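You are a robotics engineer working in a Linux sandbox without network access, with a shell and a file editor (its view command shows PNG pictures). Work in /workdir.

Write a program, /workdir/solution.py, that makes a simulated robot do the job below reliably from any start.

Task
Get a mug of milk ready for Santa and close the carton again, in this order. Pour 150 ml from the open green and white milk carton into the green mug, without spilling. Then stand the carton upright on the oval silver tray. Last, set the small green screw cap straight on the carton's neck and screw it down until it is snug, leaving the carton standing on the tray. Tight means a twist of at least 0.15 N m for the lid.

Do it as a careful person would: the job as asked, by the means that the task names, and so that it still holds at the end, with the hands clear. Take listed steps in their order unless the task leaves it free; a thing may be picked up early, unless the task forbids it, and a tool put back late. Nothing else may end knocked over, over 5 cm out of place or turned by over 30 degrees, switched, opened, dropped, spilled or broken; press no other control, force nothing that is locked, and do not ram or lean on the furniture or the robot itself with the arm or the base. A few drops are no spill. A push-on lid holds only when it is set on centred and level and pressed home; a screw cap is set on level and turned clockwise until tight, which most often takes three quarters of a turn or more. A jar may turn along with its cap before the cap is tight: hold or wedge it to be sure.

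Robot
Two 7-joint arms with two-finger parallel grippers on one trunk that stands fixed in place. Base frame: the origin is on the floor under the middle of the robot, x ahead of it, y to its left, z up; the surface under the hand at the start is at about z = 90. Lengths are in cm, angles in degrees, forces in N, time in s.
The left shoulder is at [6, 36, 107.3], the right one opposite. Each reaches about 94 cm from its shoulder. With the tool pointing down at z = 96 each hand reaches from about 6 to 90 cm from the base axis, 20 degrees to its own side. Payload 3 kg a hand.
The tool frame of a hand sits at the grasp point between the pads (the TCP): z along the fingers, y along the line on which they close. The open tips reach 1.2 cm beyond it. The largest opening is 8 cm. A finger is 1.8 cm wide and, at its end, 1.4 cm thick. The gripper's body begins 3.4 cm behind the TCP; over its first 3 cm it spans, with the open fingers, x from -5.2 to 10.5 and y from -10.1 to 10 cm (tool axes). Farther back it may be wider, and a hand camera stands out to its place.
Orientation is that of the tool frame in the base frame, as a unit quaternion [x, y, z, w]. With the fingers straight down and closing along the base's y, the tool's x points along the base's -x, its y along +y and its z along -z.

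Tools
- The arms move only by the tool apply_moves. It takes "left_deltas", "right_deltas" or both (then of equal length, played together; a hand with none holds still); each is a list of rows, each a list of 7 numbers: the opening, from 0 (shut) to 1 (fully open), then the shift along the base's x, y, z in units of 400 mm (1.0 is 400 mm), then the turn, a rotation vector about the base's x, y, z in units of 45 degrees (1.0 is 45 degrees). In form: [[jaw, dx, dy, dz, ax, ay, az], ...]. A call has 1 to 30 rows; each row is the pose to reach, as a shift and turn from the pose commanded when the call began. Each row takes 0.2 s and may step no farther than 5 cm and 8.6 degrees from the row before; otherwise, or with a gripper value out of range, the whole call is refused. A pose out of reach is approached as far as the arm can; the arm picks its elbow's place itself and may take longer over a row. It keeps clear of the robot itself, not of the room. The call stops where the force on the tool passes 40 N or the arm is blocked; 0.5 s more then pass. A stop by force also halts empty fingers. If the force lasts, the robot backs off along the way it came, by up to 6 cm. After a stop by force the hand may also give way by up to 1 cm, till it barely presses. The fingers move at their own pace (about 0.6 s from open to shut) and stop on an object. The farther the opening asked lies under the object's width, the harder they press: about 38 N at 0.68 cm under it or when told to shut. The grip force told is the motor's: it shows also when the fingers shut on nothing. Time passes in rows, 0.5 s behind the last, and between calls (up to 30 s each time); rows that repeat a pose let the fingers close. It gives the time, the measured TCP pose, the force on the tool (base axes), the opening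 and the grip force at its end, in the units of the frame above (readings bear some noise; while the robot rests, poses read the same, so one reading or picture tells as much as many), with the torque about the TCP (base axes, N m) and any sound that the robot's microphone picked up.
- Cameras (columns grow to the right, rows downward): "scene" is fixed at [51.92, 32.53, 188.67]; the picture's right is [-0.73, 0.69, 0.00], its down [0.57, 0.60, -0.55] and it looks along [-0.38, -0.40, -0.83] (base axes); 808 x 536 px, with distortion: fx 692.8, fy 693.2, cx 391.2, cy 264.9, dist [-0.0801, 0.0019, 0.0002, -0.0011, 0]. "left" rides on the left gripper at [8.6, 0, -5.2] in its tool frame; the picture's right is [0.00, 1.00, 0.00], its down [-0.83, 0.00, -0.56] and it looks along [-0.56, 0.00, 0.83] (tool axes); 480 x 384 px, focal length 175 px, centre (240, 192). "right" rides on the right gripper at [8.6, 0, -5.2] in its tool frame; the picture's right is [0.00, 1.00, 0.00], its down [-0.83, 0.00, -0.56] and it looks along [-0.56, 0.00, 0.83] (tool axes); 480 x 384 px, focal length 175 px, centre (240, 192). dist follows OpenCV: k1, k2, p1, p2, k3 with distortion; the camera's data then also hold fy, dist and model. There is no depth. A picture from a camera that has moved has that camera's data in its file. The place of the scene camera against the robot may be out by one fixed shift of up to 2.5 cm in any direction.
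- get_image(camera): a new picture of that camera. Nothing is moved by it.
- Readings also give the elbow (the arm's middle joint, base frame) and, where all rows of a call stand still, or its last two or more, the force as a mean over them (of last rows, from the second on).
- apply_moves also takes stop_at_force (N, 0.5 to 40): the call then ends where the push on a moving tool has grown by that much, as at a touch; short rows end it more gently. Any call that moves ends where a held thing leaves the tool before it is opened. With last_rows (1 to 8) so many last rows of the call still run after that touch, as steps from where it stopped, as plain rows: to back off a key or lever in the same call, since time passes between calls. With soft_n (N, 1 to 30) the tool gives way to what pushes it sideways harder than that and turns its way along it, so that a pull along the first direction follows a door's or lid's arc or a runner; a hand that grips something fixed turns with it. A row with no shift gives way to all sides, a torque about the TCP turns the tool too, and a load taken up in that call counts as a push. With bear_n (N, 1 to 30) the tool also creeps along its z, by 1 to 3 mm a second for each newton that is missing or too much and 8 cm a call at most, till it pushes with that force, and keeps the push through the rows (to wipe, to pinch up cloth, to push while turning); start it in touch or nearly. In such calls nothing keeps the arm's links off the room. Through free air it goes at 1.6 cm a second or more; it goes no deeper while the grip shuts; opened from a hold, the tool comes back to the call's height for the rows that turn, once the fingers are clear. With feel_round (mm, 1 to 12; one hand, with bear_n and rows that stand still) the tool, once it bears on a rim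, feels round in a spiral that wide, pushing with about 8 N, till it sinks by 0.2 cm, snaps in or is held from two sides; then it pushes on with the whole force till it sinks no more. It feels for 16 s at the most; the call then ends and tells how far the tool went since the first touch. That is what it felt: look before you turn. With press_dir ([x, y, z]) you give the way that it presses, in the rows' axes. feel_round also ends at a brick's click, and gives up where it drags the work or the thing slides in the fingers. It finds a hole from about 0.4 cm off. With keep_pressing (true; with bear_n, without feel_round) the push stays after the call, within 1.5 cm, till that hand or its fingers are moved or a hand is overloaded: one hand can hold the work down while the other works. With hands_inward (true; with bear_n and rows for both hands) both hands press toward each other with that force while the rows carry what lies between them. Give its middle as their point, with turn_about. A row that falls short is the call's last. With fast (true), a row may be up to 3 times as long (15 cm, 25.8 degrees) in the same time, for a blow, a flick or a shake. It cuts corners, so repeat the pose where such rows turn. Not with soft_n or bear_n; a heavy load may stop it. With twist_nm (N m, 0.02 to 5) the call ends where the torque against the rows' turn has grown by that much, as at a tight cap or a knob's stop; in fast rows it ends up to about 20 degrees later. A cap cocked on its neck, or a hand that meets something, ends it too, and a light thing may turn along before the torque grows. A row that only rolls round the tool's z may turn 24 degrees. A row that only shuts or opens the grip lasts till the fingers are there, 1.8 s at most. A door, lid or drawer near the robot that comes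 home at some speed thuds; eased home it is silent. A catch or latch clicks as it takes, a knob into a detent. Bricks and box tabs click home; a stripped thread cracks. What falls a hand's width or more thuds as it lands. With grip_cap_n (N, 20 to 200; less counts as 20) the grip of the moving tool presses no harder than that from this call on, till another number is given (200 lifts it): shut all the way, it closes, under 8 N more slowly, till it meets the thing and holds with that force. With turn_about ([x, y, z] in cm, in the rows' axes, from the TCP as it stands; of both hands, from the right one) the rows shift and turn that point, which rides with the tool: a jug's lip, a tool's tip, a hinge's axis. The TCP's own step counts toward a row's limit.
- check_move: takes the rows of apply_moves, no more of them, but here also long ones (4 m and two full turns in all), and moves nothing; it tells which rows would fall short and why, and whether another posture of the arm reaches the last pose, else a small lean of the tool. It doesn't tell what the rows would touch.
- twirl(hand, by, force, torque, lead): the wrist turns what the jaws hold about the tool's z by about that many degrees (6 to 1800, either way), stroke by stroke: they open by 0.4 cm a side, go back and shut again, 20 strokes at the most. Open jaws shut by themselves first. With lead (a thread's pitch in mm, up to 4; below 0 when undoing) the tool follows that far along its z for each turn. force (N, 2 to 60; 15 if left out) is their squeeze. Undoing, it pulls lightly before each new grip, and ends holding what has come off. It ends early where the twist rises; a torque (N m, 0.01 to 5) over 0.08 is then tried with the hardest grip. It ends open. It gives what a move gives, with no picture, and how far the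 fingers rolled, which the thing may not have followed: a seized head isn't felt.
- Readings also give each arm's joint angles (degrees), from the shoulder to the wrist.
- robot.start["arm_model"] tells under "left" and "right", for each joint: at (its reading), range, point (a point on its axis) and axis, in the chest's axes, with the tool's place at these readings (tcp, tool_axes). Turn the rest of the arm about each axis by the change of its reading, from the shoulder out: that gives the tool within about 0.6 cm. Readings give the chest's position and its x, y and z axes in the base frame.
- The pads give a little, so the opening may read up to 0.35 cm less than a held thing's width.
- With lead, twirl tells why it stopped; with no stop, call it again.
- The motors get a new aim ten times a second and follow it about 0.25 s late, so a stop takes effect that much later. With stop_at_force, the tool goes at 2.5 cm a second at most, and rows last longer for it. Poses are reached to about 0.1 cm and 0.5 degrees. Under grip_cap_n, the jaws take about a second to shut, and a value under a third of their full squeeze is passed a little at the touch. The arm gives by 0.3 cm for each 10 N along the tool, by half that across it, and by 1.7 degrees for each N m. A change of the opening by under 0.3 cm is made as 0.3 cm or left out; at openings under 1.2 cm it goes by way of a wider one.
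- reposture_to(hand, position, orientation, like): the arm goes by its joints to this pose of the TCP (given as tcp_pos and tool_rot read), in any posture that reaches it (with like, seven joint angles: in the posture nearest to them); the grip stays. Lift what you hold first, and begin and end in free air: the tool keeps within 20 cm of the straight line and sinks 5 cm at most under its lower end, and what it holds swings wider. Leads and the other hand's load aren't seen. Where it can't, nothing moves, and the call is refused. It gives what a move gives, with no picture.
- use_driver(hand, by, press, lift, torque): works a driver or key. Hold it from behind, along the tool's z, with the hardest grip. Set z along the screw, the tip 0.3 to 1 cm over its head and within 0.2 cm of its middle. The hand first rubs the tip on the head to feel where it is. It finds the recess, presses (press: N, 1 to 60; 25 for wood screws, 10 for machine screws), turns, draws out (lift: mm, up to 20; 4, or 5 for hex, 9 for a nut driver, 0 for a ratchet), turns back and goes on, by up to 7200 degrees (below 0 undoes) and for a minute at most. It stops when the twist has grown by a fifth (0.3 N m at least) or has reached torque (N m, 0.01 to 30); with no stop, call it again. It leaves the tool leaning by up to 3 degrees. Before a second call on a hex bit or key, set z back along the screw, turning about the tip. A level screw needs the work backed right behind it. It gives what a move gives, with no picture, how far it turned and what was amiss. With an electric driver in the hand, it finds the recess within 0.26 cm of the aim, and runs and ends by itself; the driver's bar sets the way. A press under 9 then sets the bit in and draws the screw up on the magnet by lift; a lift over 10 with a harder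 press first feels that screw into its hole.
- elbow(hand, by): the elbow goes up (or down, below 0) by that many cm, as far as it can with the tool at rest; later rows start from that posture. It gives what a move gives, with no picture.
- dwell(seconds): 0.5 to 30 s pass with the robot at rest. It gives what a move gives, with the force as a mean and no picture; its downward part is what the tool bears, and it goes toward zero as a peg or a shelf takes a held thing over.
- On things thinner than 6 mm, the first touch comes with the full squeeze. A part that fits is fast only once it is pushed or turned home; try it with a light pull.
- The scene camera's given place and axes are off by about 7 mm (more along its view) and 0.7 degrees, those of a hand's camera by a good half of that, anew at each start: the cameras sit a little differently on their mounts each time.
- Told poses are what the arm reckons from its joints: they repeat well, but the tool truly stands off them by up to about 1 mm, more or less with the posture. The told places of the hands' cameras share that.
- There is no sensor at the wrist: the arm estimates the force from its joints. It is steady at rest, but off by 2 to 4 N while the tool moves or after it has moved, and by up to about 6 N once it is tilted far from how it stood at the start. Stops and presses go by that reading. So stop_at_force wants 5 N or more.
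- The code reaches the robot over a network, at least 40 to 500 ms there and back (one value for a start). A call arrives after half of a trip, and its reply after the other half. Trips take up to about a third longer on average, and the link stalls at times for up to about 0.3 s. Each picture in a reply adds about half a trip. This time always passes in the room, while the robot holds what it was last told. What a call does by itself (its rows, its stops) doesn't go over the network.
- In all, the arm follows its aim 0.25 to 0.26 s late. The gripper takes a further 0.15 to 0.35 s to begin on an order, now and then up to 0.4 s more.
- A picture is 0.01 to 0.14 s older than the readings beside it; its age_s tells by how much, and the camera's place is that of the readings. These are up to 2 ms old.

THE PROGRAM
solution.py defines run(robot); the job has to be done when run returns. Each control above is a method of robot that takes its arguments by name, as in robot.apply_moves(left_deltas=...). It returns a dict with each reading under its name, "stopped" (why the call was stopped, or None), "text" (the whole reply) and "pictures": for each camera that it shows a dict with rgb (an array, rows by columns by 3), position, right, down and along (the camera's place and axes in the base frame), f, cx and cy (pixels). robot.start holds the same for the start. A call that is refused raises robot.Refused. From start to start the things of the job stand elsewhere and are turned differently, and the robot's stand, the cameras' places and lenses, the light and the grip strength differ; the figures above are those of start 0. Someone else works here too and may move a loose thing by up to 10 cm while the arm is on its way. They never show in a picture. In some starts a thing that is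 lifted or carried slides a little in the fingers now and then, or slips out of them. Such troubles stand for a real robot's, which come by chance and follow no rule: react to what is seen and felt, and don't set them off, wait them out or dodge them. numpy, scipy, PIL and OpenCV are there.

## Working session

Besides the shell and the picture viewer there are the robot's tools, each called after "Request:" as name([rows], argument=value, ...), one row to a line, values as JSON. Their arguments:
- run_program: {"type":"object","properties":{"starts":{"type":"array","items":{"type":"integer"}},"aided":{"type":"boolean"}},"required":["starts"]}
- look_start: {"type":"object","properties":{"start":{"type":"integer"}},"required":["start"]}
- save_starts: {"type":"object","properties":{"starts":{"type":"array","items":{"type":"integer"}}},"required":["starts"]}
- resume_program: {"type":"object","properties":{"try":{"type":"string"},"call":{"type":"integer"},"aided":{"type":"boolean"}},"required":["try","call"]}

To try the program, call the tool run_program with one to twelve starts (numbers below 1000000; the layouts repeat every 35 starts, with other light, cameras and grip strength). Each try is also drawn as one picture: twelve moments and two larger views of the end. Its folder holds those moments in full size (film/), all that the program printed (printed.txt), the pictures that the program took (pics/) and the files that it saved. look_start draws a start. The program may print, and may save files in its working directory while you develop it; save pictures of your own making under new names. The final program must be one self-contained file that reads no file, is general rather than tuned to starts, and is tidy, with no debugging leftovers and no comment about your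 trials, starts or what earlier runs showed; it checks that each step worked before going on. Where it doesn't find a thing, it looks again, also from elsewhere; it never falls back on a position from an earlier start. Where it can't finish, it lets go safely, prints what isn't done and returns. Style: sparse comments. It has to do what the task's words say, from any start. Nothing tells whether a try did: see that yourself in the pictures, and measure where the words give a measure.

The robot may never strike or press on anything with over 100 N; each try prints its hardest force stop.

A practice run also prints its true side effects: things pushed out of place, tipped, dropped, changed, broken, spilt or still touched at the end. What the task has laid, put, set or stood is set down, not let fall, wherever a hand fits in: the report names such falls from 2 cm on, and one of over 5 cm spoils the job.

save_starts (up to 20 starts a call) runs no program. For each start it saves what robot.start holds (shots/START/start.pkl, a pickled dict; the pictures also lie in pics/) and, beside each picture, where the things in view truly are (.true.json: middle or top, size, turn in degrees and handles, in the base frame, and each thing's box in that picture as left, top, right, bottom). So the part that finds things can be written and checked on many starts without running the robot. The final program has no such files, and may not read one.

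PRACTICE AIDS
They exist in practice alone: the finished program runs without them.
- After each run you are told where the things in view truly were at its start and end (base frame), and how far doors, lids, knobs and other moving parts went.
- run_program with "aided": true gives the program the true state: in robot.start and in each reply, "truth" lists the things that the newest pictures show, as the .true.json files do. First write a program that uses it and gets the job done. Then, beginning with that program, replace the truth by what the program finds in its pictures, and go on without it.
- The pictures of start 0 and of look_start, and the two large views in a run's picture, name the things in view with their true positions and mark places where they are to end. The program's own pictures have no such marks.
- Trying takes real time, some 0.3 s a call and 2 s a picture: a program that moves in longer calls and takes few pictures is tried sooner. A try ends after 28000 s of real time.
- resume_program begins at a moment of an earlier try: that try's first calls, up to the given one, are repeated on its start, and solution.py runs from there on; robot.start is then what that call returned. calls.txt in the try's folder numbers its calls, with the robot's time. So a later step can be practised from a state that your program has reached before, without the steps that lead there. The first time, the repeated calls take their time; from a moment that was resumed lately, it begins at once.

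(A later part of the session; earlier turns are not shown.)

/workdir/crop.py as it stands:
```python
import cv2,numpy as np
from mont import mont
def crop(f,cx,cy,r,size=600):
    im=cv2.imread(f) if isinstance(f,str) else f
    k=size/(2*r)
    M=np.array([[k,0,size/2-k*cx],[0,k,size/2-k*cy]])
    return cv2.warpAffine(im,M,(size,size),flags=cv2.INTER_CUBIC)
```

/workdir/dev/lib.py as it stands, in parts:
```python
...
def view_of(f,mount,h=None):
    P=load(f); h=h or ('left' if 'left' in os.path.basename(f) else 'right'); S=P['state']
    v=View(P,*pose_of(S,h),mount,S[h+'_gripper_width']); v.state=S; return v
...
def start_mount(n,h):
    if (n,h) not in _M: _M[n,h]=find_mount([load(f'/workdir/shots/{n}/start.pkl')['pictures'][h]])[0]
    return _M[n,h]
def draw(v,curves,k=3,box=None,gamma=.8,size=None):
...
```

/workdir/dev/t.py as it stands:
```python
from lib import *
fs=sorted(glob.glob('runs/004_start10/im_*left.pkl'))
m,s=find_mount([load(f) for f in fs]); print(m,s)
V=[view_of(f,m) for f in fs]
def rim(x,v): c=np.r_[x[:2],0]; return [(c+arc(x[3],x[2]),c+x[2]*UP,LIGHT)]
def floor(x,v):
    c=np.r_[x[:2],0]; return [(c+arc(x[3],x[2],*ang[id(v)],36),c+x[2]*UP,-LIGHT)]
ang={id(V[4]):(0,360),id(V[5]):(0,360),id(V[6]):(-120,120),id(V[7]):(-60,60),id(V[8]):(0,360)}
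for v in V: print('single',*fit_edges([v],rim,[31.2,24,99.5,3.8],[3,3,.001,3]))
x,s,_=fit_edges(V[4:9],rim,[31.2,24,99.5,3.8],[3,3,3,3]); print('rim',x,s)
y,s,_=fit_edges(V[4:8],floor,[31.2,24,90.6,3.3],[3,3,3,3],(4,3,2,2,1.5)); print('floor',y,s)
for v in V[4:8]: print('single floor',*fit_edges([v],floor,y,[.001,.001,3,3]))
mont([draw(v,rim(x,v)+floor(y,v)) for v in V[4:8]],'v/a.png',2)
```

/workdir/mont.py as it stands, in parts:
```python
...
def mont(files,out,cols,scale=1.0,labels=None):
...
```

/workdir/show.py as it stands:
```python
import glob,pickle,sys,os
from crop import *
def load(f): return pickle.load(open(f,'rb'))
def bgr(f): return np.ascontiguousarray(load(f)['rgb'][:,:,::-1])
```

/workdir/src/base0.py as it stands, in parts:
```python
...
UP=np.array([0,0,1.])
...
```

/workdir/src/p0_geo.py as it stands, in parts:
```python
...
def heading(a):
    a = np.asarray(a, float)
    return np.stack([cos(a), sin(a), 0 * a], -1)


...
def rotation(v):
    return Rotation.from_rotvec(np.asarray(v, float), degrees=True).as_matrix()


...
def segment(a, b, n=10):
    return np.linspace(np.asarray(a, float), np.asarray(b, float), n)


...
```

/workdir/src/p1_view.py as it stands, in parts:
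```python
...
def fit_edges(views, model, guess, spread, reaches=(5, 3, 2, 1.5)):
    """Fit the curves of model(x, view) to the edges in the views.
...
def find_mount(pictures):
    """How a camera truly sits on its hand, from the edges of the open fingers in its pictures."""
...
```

View /workdir/v/a.png

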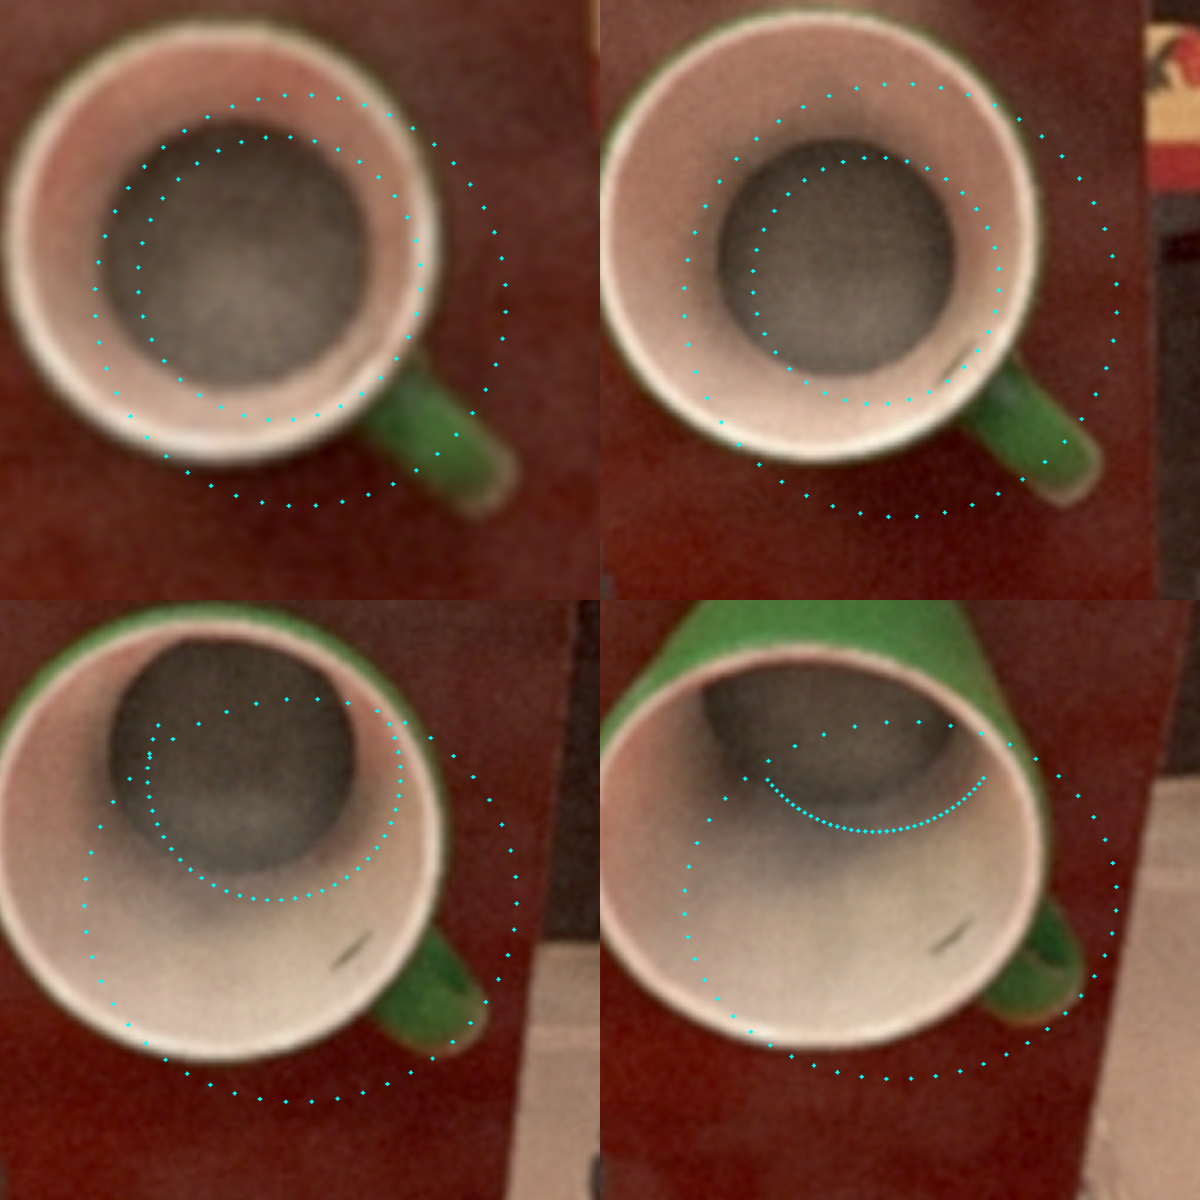

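```bash
cd /workdir; sed -i 's/\[31.2,24,99.5,3.8\]/[30.4,22.7,99.5,3.8]/g; s/\[31.2,24,90.6,3.3\]/[*x[:2],90.6,3.3]/' dev/t.py; python dev/t.py; cat shots/10/pics/*left*.true.json; echo; cat shots/13/pics/*left*.true.json
```

```text
[ 0.478 -0.347 -0.647 -0.253  0.229  0.362] 0.9797178130511464
single [30.153 22.661 99.5    3.994] 1.0 1.0
single [30.144 22.563 99.5    4.035] 1.0 1.0
single [30.007 22.601 99.5    3.961] 1.0 1.0
single [30.082 22.635 99.5    3.95 ] 1.0 1.0
single [30.159 22.663 99.5    3.952] 1.0 1.0
single [30.124 22.65  99.5    3.865] 1.0 1.0
single [30.188 22.62  99.5    3.88 ] 0.9791666666666666 1.0
single [30.261 22.611 99.5    3.891] 1.0 1.0
single [30.221 22.65  99.5    3.91 ] 1.0 0.6666666666666666
rim [30.148 22.633 99.641  3.845] 0.9553571428571429
floor [30.156 22.628 90.896  3.335] 0.9722222222222222
single floor [30.156 22.628 89.663  3.43 ] 1.0 1.0
single floor [30.156 22.628 90.944  3.331] 1.0 1.0
single floor [30.156 22.628 90.936  3.33 ] 0.9722222222222222 1.0
single floor [30.156 22.628 90.726  3.408] 0.9166666666666666 1.0
{"time_s": 0.0, "things": [{"name": "milk carton", "centre": [25.3, -4.9, 101.6], "size": [6.9, 6.9, 23.3], "yaw": -133.0, "tilt": 0, "foot_top_z": [90.0, 113.3], "box": [130, 0, 182, 26]}, {"name": "mug", "centre": [31.2, 24.0, 94.7], "size": [11.6, 7.8, 9.5], "yaw": 46.0, "tilt": 0, "foot_top_z": [90.0, 99.5], "handles": [[34.9, 27.9, 95.5]], "box": [284, 0, 345, 57]}, {"name": "silver tray", "centre": [27.4, -33.8, 91.7], "size": [32.5, 21.2, 3.5], "yaw": -80.0, "tilt": 0, "foot_top_z": [90.0, 93.5], "box": [0, 0, 91, 76]}, {"name": "table lamp", "centre": [29.9, -54.8, 107.5], "size": [29.0, 29.0, 35.0], "yaw": -90.0, "tilt": 0, "foot_top_z": [90.0, 125.0]}, {"name": "fir garland", "centre": [58.2, -40.2, 103.3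], "size": [124.7, 33.4, 26.6], "yaw": -90.0, "tilt": 0, "foot_top_z": [90.0, 116.6], "box": [0, 94, 280, 227]}, {"name": "berry sprig", "centre": [40.9, -8.5, 92.7], "size": [12.4, 9.3, 5.5], "yaw": -80.0, "tilt": 4, "foot_top_z": [89.6, 95.8], "box": [140, 64, 186, 108]}]}
{"time_s": 0.0, "things": [{"name": "milk carton", "centre": [28.0, -7.3, 101.6], "size": [6.9, 6.9, 23.3], "yaw": -128.0, "tilt": 0, "foot_top_z": [90.0, 113.3]}, {"name": "mug", "centre": [32.5, 11.2, 94.7], "size": [11.6, 7.8, 9.5], "yaw": 136.0, "tilt": 0, "foot_top_z": [90.0, 99.5], "handles": [[28.7, 15.0, 95.5]], "box": [276, 0, 296, 4]}, {"name": "silver tray", "centre": [27.4, -38.8, 91.7], "size": [32.5, 21.2, 3.5], "yaw": -80.0, "tilt": 0, "foot_top_z": [90.0, 93.5]}, {"name": "fir garland", "centre": [58.2, -45.2, 103.3], "size": [124.7, 33.4, 26.6], "yaw": -90.0, "tilt": 0, "foot_top_z": [90.0, 116.6], "box": [0, 35, 297, 204]}, {"name": "berry sprig", "centre": [40.9, -13.5, 92.7], "size": [12.4, 9.3, 5.5], "yaw": -80.0, "tilt": 4, "foot_top_z": [89.6, 95.8], "box": [116, 0, 181, 61]}, {"name": "table lamp", "centre": [29.9, -59.8, 107.5], "size": [29.0, 29.0, 35.0], "yaw": -90.0, "tilt": 0, "foot_top_z": [90.0, 125.0]}]}
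```

View /workdir/v/a.png

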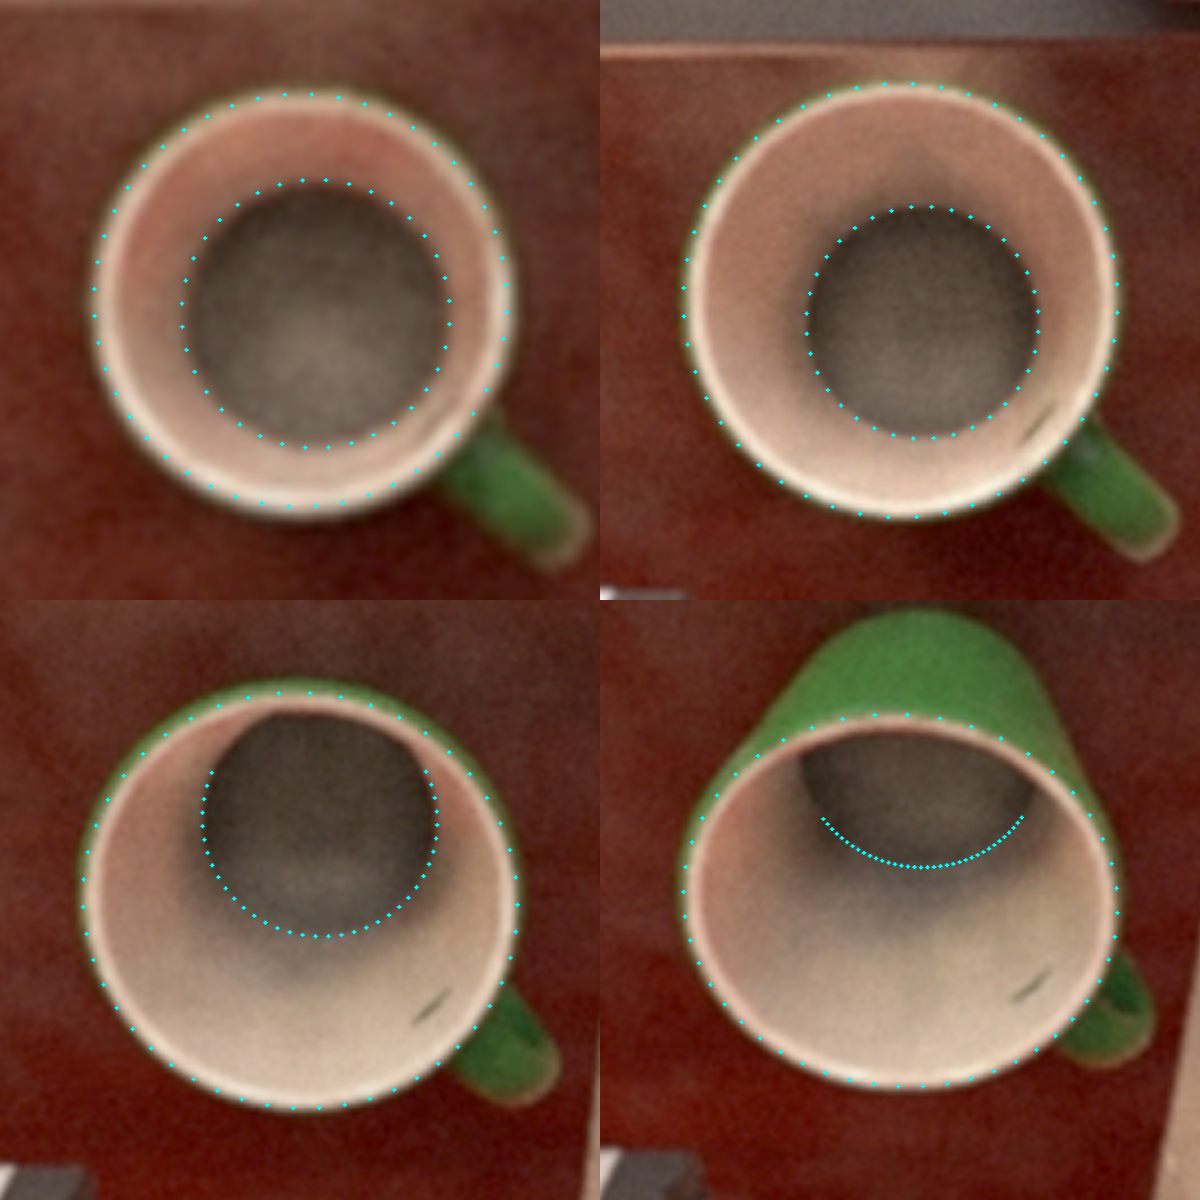

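```bash
cd /workdir; cat > dev/t.py <<'E'
from lib import *
fs=sorted(glob.glob('runs/004_start10/im_*left.pkl'))
m,s=find_mount([load(f) for f in fs]); V=[view_of(f,m) for f in fs]
def top(x,v):
    c=np.r_[x[:2],0]; R=rotation([0,0,x[2]]); K=np.array([[x[4],x[5],0],[-x[4],x[5],0],[-x[4],-x[5],0],[x[4],-x[5],0]])@R.T+c+x[3]*UP
    return [(segment(K[i-1],K[i],14)[1:-1],c+x[3]*UP,GREEN) for i in range(4)]+[(c+arc(x[7],x[6],n=24),c+x[6]*UP,-GREEN)]
for v in V[:4]: print(*fit_edges([v],top,[25.3,-4.9,-133,111.3,3.45,3.45,112,1.65],[3,3,10,.001,3,3,.001,1],(4,3,2,2)))
x,s,_=fit_edges(V[:4],top,[25.3,-4.9,-133,111.3,3.45,3.45,112,1.65],[3,3,10,3,3,3,3,1],(4,3,2,2)); print(x,s)
o=[draw(v,top(x,v)) for v in V[2:4]]
m=start_mount(13,'left')
for f in ('002','014','001','013'):
    v=view_of(f'runs/009_start13/im_{f}_left.pkl',m)
    g={'002':[28,-7.3,-128,111.3,3.45,3.45,112,1.65],'014':[26.7,-34.9,-100,113.2,3.45,3.45,113.9,1.65]}; g['001']=g['002']; g['013']=g['014']
    o.append(draw(v,top(np.array(g[f]),v)))
mont(o,'v/a.png',2,1.3)
E
python dev/t.py
```

```text
[  25.43    -5.012 -133.252  111.3      3.659    3.459  112.       1.711] 0.8571428571428571 0.6805555555555556
[  25.412   -5.034 -132.655  111.3      3.595    3.461  112.       1.719] 0.9444444444444444 1.0
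[  25.397   -4.941 -132.842  111.3      3.676    3.492  112.       1.699] 1.0 1.0
[  25.647   -4.953 -132.873  111.3      3.707    3.819  112.       1.725] 0.625 1.0
[  25.459   -4.978 -132.565  112.155    3.499    3.339  112.28     1.686] 0.8560606060606061
```

View /workdir/v/a.png

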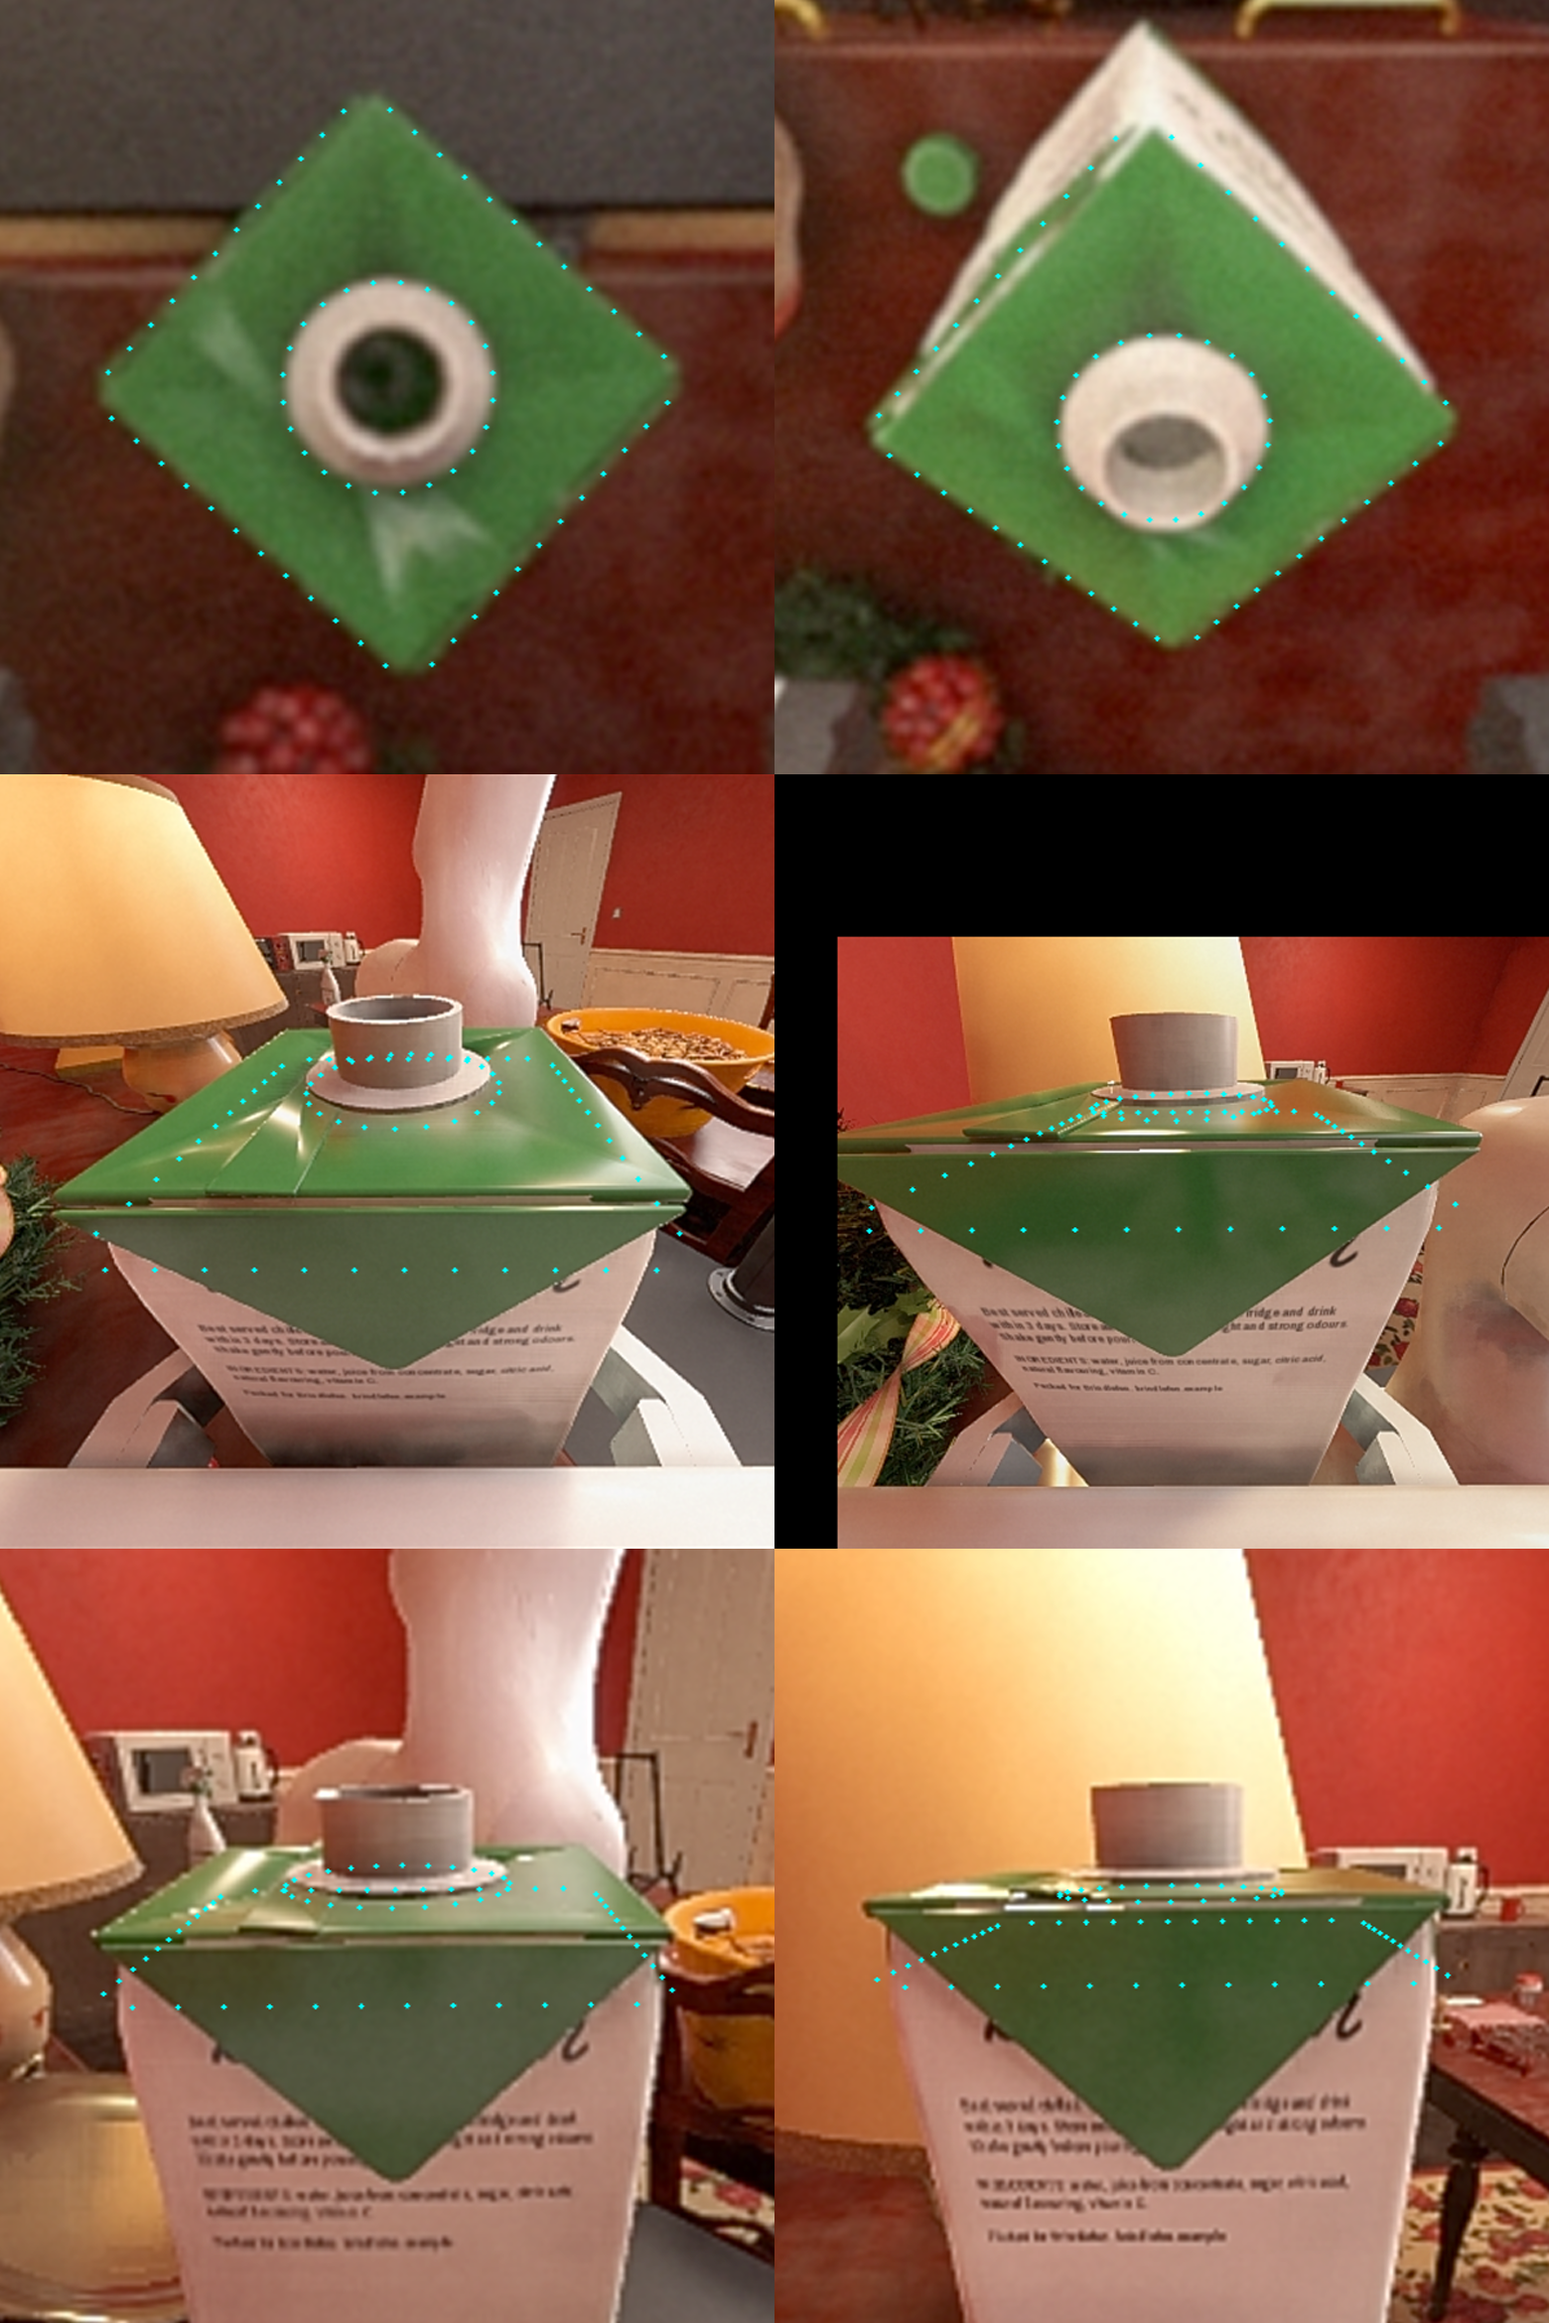

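```bash
cd /workdir; cat k1.py; cat summ.py; cat > dev/t.py <<'E'
from lib import *
import json
L=[]
for n in range(35):
    T={}
    for f in glob.glob(f'shots/{n}/pics/*.true.json'):
        for t in json.load(open(f))['things']: T[t['name']]=t
    D=load(f'shots/{n}/start.pkl'); L.append(T)
    g=lambda k:(T[k]['centre'][:2],T[k]['yaw']) if k in T else None
    m=g('mug')
    if m: m=(np.round(np.array(m[0])-1.9*heading(m[1])[:2],1).tolist(),m[1])
    c=g('milk carton')
    print(n,'c',c and c[0],c and (c[1]+160)%90-160,'m',m,'t',g('silver tray') and g('silver tray')[0],'k',g('lid') and g('lid')[0],'L',np.round(D['left_tcp_pos']),'R',np.round(D['right_tcp_pos']))
pickle.dump(L,open('dev/layouts.pkl','wb'))
E
python dev/t.py
```

```text
from kin import *
L=Arm('left'); rs=np.random.RandomState(0)
def sols(p,R,n=60):
    out=[]
    for i in range(n):
        q0=rs.uniform(L.rng[:,0],L.rng[:,1]); q0[0]=rs.uniform(-60,120); q0[2]=rs.uniform(-90,90)
        q,ok=L.ik(np.array(p,float),R,q0)
        if ok and abs(q[2])<110: out.append(q)
    return sorted(out,key=lambda q:(np.sign(q[4])*(abs(q[4])>30),q[2]))
def show(name,p,R):
    print(name,p)
    last=None
    for q in sols(p,R):
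        if last is not None and np.abs(q-last).max()<22: continue
        last=q; S=L.spheres(q); P=L.fk(q)[2]; i=np.argmin(S[7:,2]-S[7:,3])+7
        print('   ',q,'elbow',P[3],'wrist',P[4],'low',S[i,:2],round(S[i,2]-S[i,3],1))
for h in (-135,-90,-45,0,30):
    show(f'grasp {h}',[29,-7,105],frame(heading(h),UP))
show('tray',[27,-33,105],frame(heading(-90),UP))
show('pour',[44,11,105],frame(heading(-90),[-1,0,0]))
show('pour0',[31,-2,105],frame(heading(0),[0,1,0]))
import json,pickle
for s in range(35):
    th={}
    for c in ['scene','left','right']:
        for t in json.load(open(f'shots/{s}/pics/000_{c}.true.json'))['things']:
            th.setdefault(t['name'],t)
    d=pickle.load(open(f'shots/{s}/start.pkl','rb'))
    o=f"{s:2d} L{d['left_tcp_pos']} R{d['right_tcp_pos']} f{d['pictures']['left']['f']:.0f},{d['pictures']['right']['f']:.0f}"
    for n,k in [('milk carton','C'),('mug','M'),('silver tray','T'),('lid','lid')]:
        if n in th: o+=f" {k}{th[n]['centre'][:2]},{th[n]['yaw']:.0f}"
    print(o, [n for n in th if n not in ('milk carton','mug','silver tray','lid','fir garland','table lamp','berry sprig')], {(n,tuple(th[n]['size']),th[n]['foot_top_z'][0]) for n in ('milk carton','mug','lid') if n in th}-{('milk carton',(6.9,6.9,23.3),90.),('mug',(11.6,7.8,9.5),90.),('lid',(2.7,2.7,1.1),90.)})
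    if s==11:
        for t in th.values(): print(t)
0 c [29.7, -10.9] -93.0 m ([24.8, 16.2], 55.0) t [27.4, -38.8] k None L [ 34.  -1. 137.] R [ 50. -46. 127.]
1 c [34.2, -10.2] -88.0 m ([33.2, 8.1], -98.0) t [32.4, -43.8] k None L [ 48.   2. 129.] R [ 50. -44. 132.]
2 c [29.0, -1.3] -96.0 m ([29.9, 14.7], 119.0) t [27.4, -38.8] k None L [ 41.   2. 136.] R [ 52. -39. 134.]
3 c [27.2, -7.6] -79.0 m ([25.7, 11.9], 39.0) t [27.4, -38.8] k None L [ 41.   1. 133.] R [ 43. -54. 135.]
4 c [27.9, -7.6] -104.0 m ([24.7, 9.7], 84.0) t [27.4, -38.8] k None L [ 41.   2. 137.] R [ 46. -41. 132.]
5 c [28.8, -7.2] -129.0 m ([32.1, 14.6], -103.0) t [27.4, -38.8] k None L [ 49.   1. 131.] R [ 50. -49. 135.]
6 c [35.6, 10.3] -72.0 m ([34.7, 21.9], 108.0) t [27.4, -33.8] k None L [ 52.  24. 130.] R [ 45. -18. 137.]
7 c [34.8, -9.2] -85.0 m ([38.8, 1.8], 178.0) t [32.4, -43.8] k [31.0, -23.0] L [ 48.  -6. 128.] R [ 43. -46. 131.]
8 c [30.0, -3.0] -90.0 m ([28.9, 10.2], 55.0) t [27.4, -33.8] k None L [ 48.   8. 135.] R [ 48. -37. 136.]
9 c [26.9, -4.1] -85.0 m ([28.2, 9.4], 121.0) t [27.4, -33.8] k None L [ 49.   1. 128.] R [ 50. -45. 132.]
10 c [25.3, -4.9] -133.0 m ([29.9, 22.6], 46.0) t [27.4, -33.8] k None L [ 48.  10. 133.] R [ 42. -34. 128.]
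11 c [27.3, -6.7] -104.0 m ([34.4, 17.8], 151.0) t [27.4, -38.8] k None L [ 48.   8. 134.] R [ 43. -47. 128.]
12 c [32.7, -10.0] -82.0 m ([35.7, 15.5], -33.0) t [32.4, -43.8] k [31.0, -23.0] L [ 48.   2. 130.] R [ 37. -36. 129.]
13 c [28.0, -7.3] -128.0 m ([33.9, 9.9], 136.0) t [27.4, -38.8] k None L [ 56.   2. 127.] R [ 52. -43. 134.]
14 c [23.9, -1.7] -93.0 m ([30.9, 20.6], -41.0) t [27.4, -33.8] k None L [ 48.   9. 130.] R [ 55. -34. 127.]
15 c [28.2, -8.2] -121.0 m ([34.3, 6.3], -135.0) t [27.4, -38.8] k None L [ 34.  -1. 137.] R [ 46. -43. 128.]
16 c [26.6, -1.0] -79.0 m ([34.7, 11.9], 160.0) t [27.4, -38.8] k None L [ 48.   8. 129.] R [ 42. -39. 132.]
17 c [34.9, -3.3] -142.0 m ([37.5, 17.6], -137.0) t [32.4, -43.8] k None L [ 48.   5. 134.] R [ 39. -37. 134.]
18 c [27.5, -11.3] -95.0 m ([25.1, 13.9], 7.0) t [27.4, -43.8] k [26.0, -23.0] L [ 41.  -1. 134.] R [ 31. -41. 126.]
19 c [29.7, -13.1] -120.0 m ([36.3, 8.7], -54.0) t [32.4, -43.8] k [31.0, -23.0] L [ 48.  -5. 127.] R [ 39. -51. 137.]
20 c [29.2, -15.0] -115.0 m ([28.8, 13.9], -176.0) t [27.4, -43.8] k None L [ 34.  -3. 135.] R [ 32. -44. 133.]
21 c [25.8, -7.8] -111.0 m ([25.2, 13.7], 1.0) t [27.4, -38.8] k None L [ 49.  -2. 129.] R [ 33. -40. 135.]
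22 c [29.5, -10.3] -99.0 m ([30.6, 2.3], 42.0) t [27.4, -38.8] k None L [ 41.  -5. 132.] R [ 38. -45. 131.]
23 c [25.9, -9.6] -134.0 m ([35.3, 18.6], -173.0) t [27.4, -38.8] k None L [ 48.   1. 131.] R [ 41. -48. 127.]
24 c [35.0, 4.9] -102.0 m ([32.5, 22.8], 172.0) t [27.4, -38.8] k None L [ 46.  14. 134.] R [ 49. -32. 127.]
25 c [32.5, -13.5] -126.0 m ([34.1, 0.6], 17.0) t [32.4, -43.8] k None L [ 48.  -7. 129.] R [ 46. -51. 126.]
26 c [29.9, -16.1] -78.0 m ([36.5, -5.7], 95.0) t [32.4, -43.8] k None L [ 41.  -5. 132.] R [ 40. -43. 136.]
27 c [32.2, -3.8] -80.0 m ([26.1, 15.3], 84.0) t [27.4, -43.8] k None L [ 48.   3. 131.] R [ 46. -43. 132.]
28 c [27.7, -4.4] -146.0 m ([33.5, 17.4], 138.0) t [27.4, -33.8] k None L [ 57.  10. 127.] R [ 46. -40. 133.]
29 c [33.4, -7.9] -113.0 m ([37.7, 5.0], 178.0) t [32.4, -43.8] k None L [ 48.   5. 131.] R [ 48. -43. 135.]
30 c [31.6, -14.9] -137.0 m ([31.3, 3.4], -7.0) t [32.4, -43.8] k [31.0, -23.0] L [ 41.  -5. 134.] R [ 31. -45. 129.]
31 c [30.2, -6.4] -90.0 m ([33.2, 10.5], -74.0) t [27.4, -38.8] k None L [ 41.  -1. 136.] R [ 53. -43. 136.]
32 c [26.8, -5.6] -74.0 m ([26.3, 8.5], 76.0) t [27.4, -43.8] k None L [ 41.  -1. 132.] R [ 44. -47. 132.]
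33 c [26.5, -9.1] -157.0 m ([24.4, 8.1], 23.0) t [27.4, -38.8] k None L [ 33.  -4. 136.] R [ 44. -52. 136.]
34 c [30.0, -8.0] -90.0 m ([27.3, 11.7], -43.0) t [27.4, -38.8] k None L [ 41.   0. 133.] R [ 46. -52. 131.]
```

```bash
cd /workdir; cat > dev/t.py <<'E'
from lib import *
from show import bgr
fs=sorted(glob.glob('runs/007_start13/im_*.pkl'))[-8:]+sorted(glob.glob('runs/008_start13/im_*.pkl'))
for f in fs: print(os.path.basename(f),load(f)['state']['time'],end='; ')
R=[f for f in fs if 'right' in os.path.basename(f)]; L=[f for f in fs if 'left' in os.path.basename(f)]
mont([crop(bgr(f),240,165,100,480) for f in R],'v/a.png',4,1,[os.path.basename(f)[3:-4]+' %.1f'%load(f)['state']['time'] for f in R])
mont([bgr(f) for f in L],'v/b.png',4,1,[os.path.basename(f)[3:-4] for f in L])
E
python dev/t.py; cat src/e5.py
```

```text
im_023_right86.pkl 74.1; im_024_left86.pkl 74.1; im_025_right87.pkl 78.8; im_026_left87.pkl 78.8; im_027_right88.pkl 83.2; im_028_left88.pkl 83.2; im_029_scene.pkl 86.7; im_030_right.pkl 86.7; im_001_right.pkl 88.1; im_002_right89.pkl 89.4; im_003_left89.pkl 89.4; im_004_right90.pkl 94.1; im_005_left90.pkl 94.1; im_006_right91.pkl 98.7; im_007_left91.pkl 98.7; im_008_right92.pkl 103.5; im_009_left92.pkl 103.5; im_010_right93.pkl 107.9; im_011_left93.pkl 107.9; im_012_right94.pkl 112.7; im_013_left94.pkl 112.7; im_014_right95.pkl 117.3; im_015_left95.pkl 117.3; im_016_scene.pkl 120.8; im_017_right.pkl 120.8; def run(robot):
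    np.set_printoptions(precision=2,suppress=True,linewidth=200)
    b=Bot(robot); b.jaw['left']=0
    m=np.array([32.5,11.2,0]); ZG=105.5
    hp=-100; d=heading(hp); a=heading(hp-90)
    lipL=np.array([113.3-ZG,0,0.6])
    def pose(tilt):
        s,cs=np.sin(np.radians(tilt)),np.cos(np.radians(tilt))
        ax=UP*cs+a*s; lo=a*cs-UP*s; R=frame(d,ax)
        z=max(23.3*cs+2.55*s+97,103.6)
        lip=m-(1.0+max(0,60-tilt)*.15)*a-0.8*d+z*UP
        return lip-0.9*lo-R@lipL,R
    v=heading(hp+150); eye=m-8.5*v+110.5*UP
    x=heading(hp+60)
    Rr=frame(v*np.sin(np.radians(25))-UP*np.cos(np.radians(25))+.25*x,x)
    b.go('right',eye-Rr@CAM,Rr); b.look('right')
    for tilt in (89,90,91,92,93,94,95):
        b.go('left',*pose(tilt),step=1,turn=1); b.look('right',f'right{tilt}');b.look('left',f'left{tilt}')
        r=b.take(b.r.dwell(seconds=2)); print(tilt,r['left_mean force'],r['left_torque'],[l for l in r['text'].split('\n') if not l.startswith(('left_','right_','chest','time'))])
    b.look('scene'); b.look('right')
```

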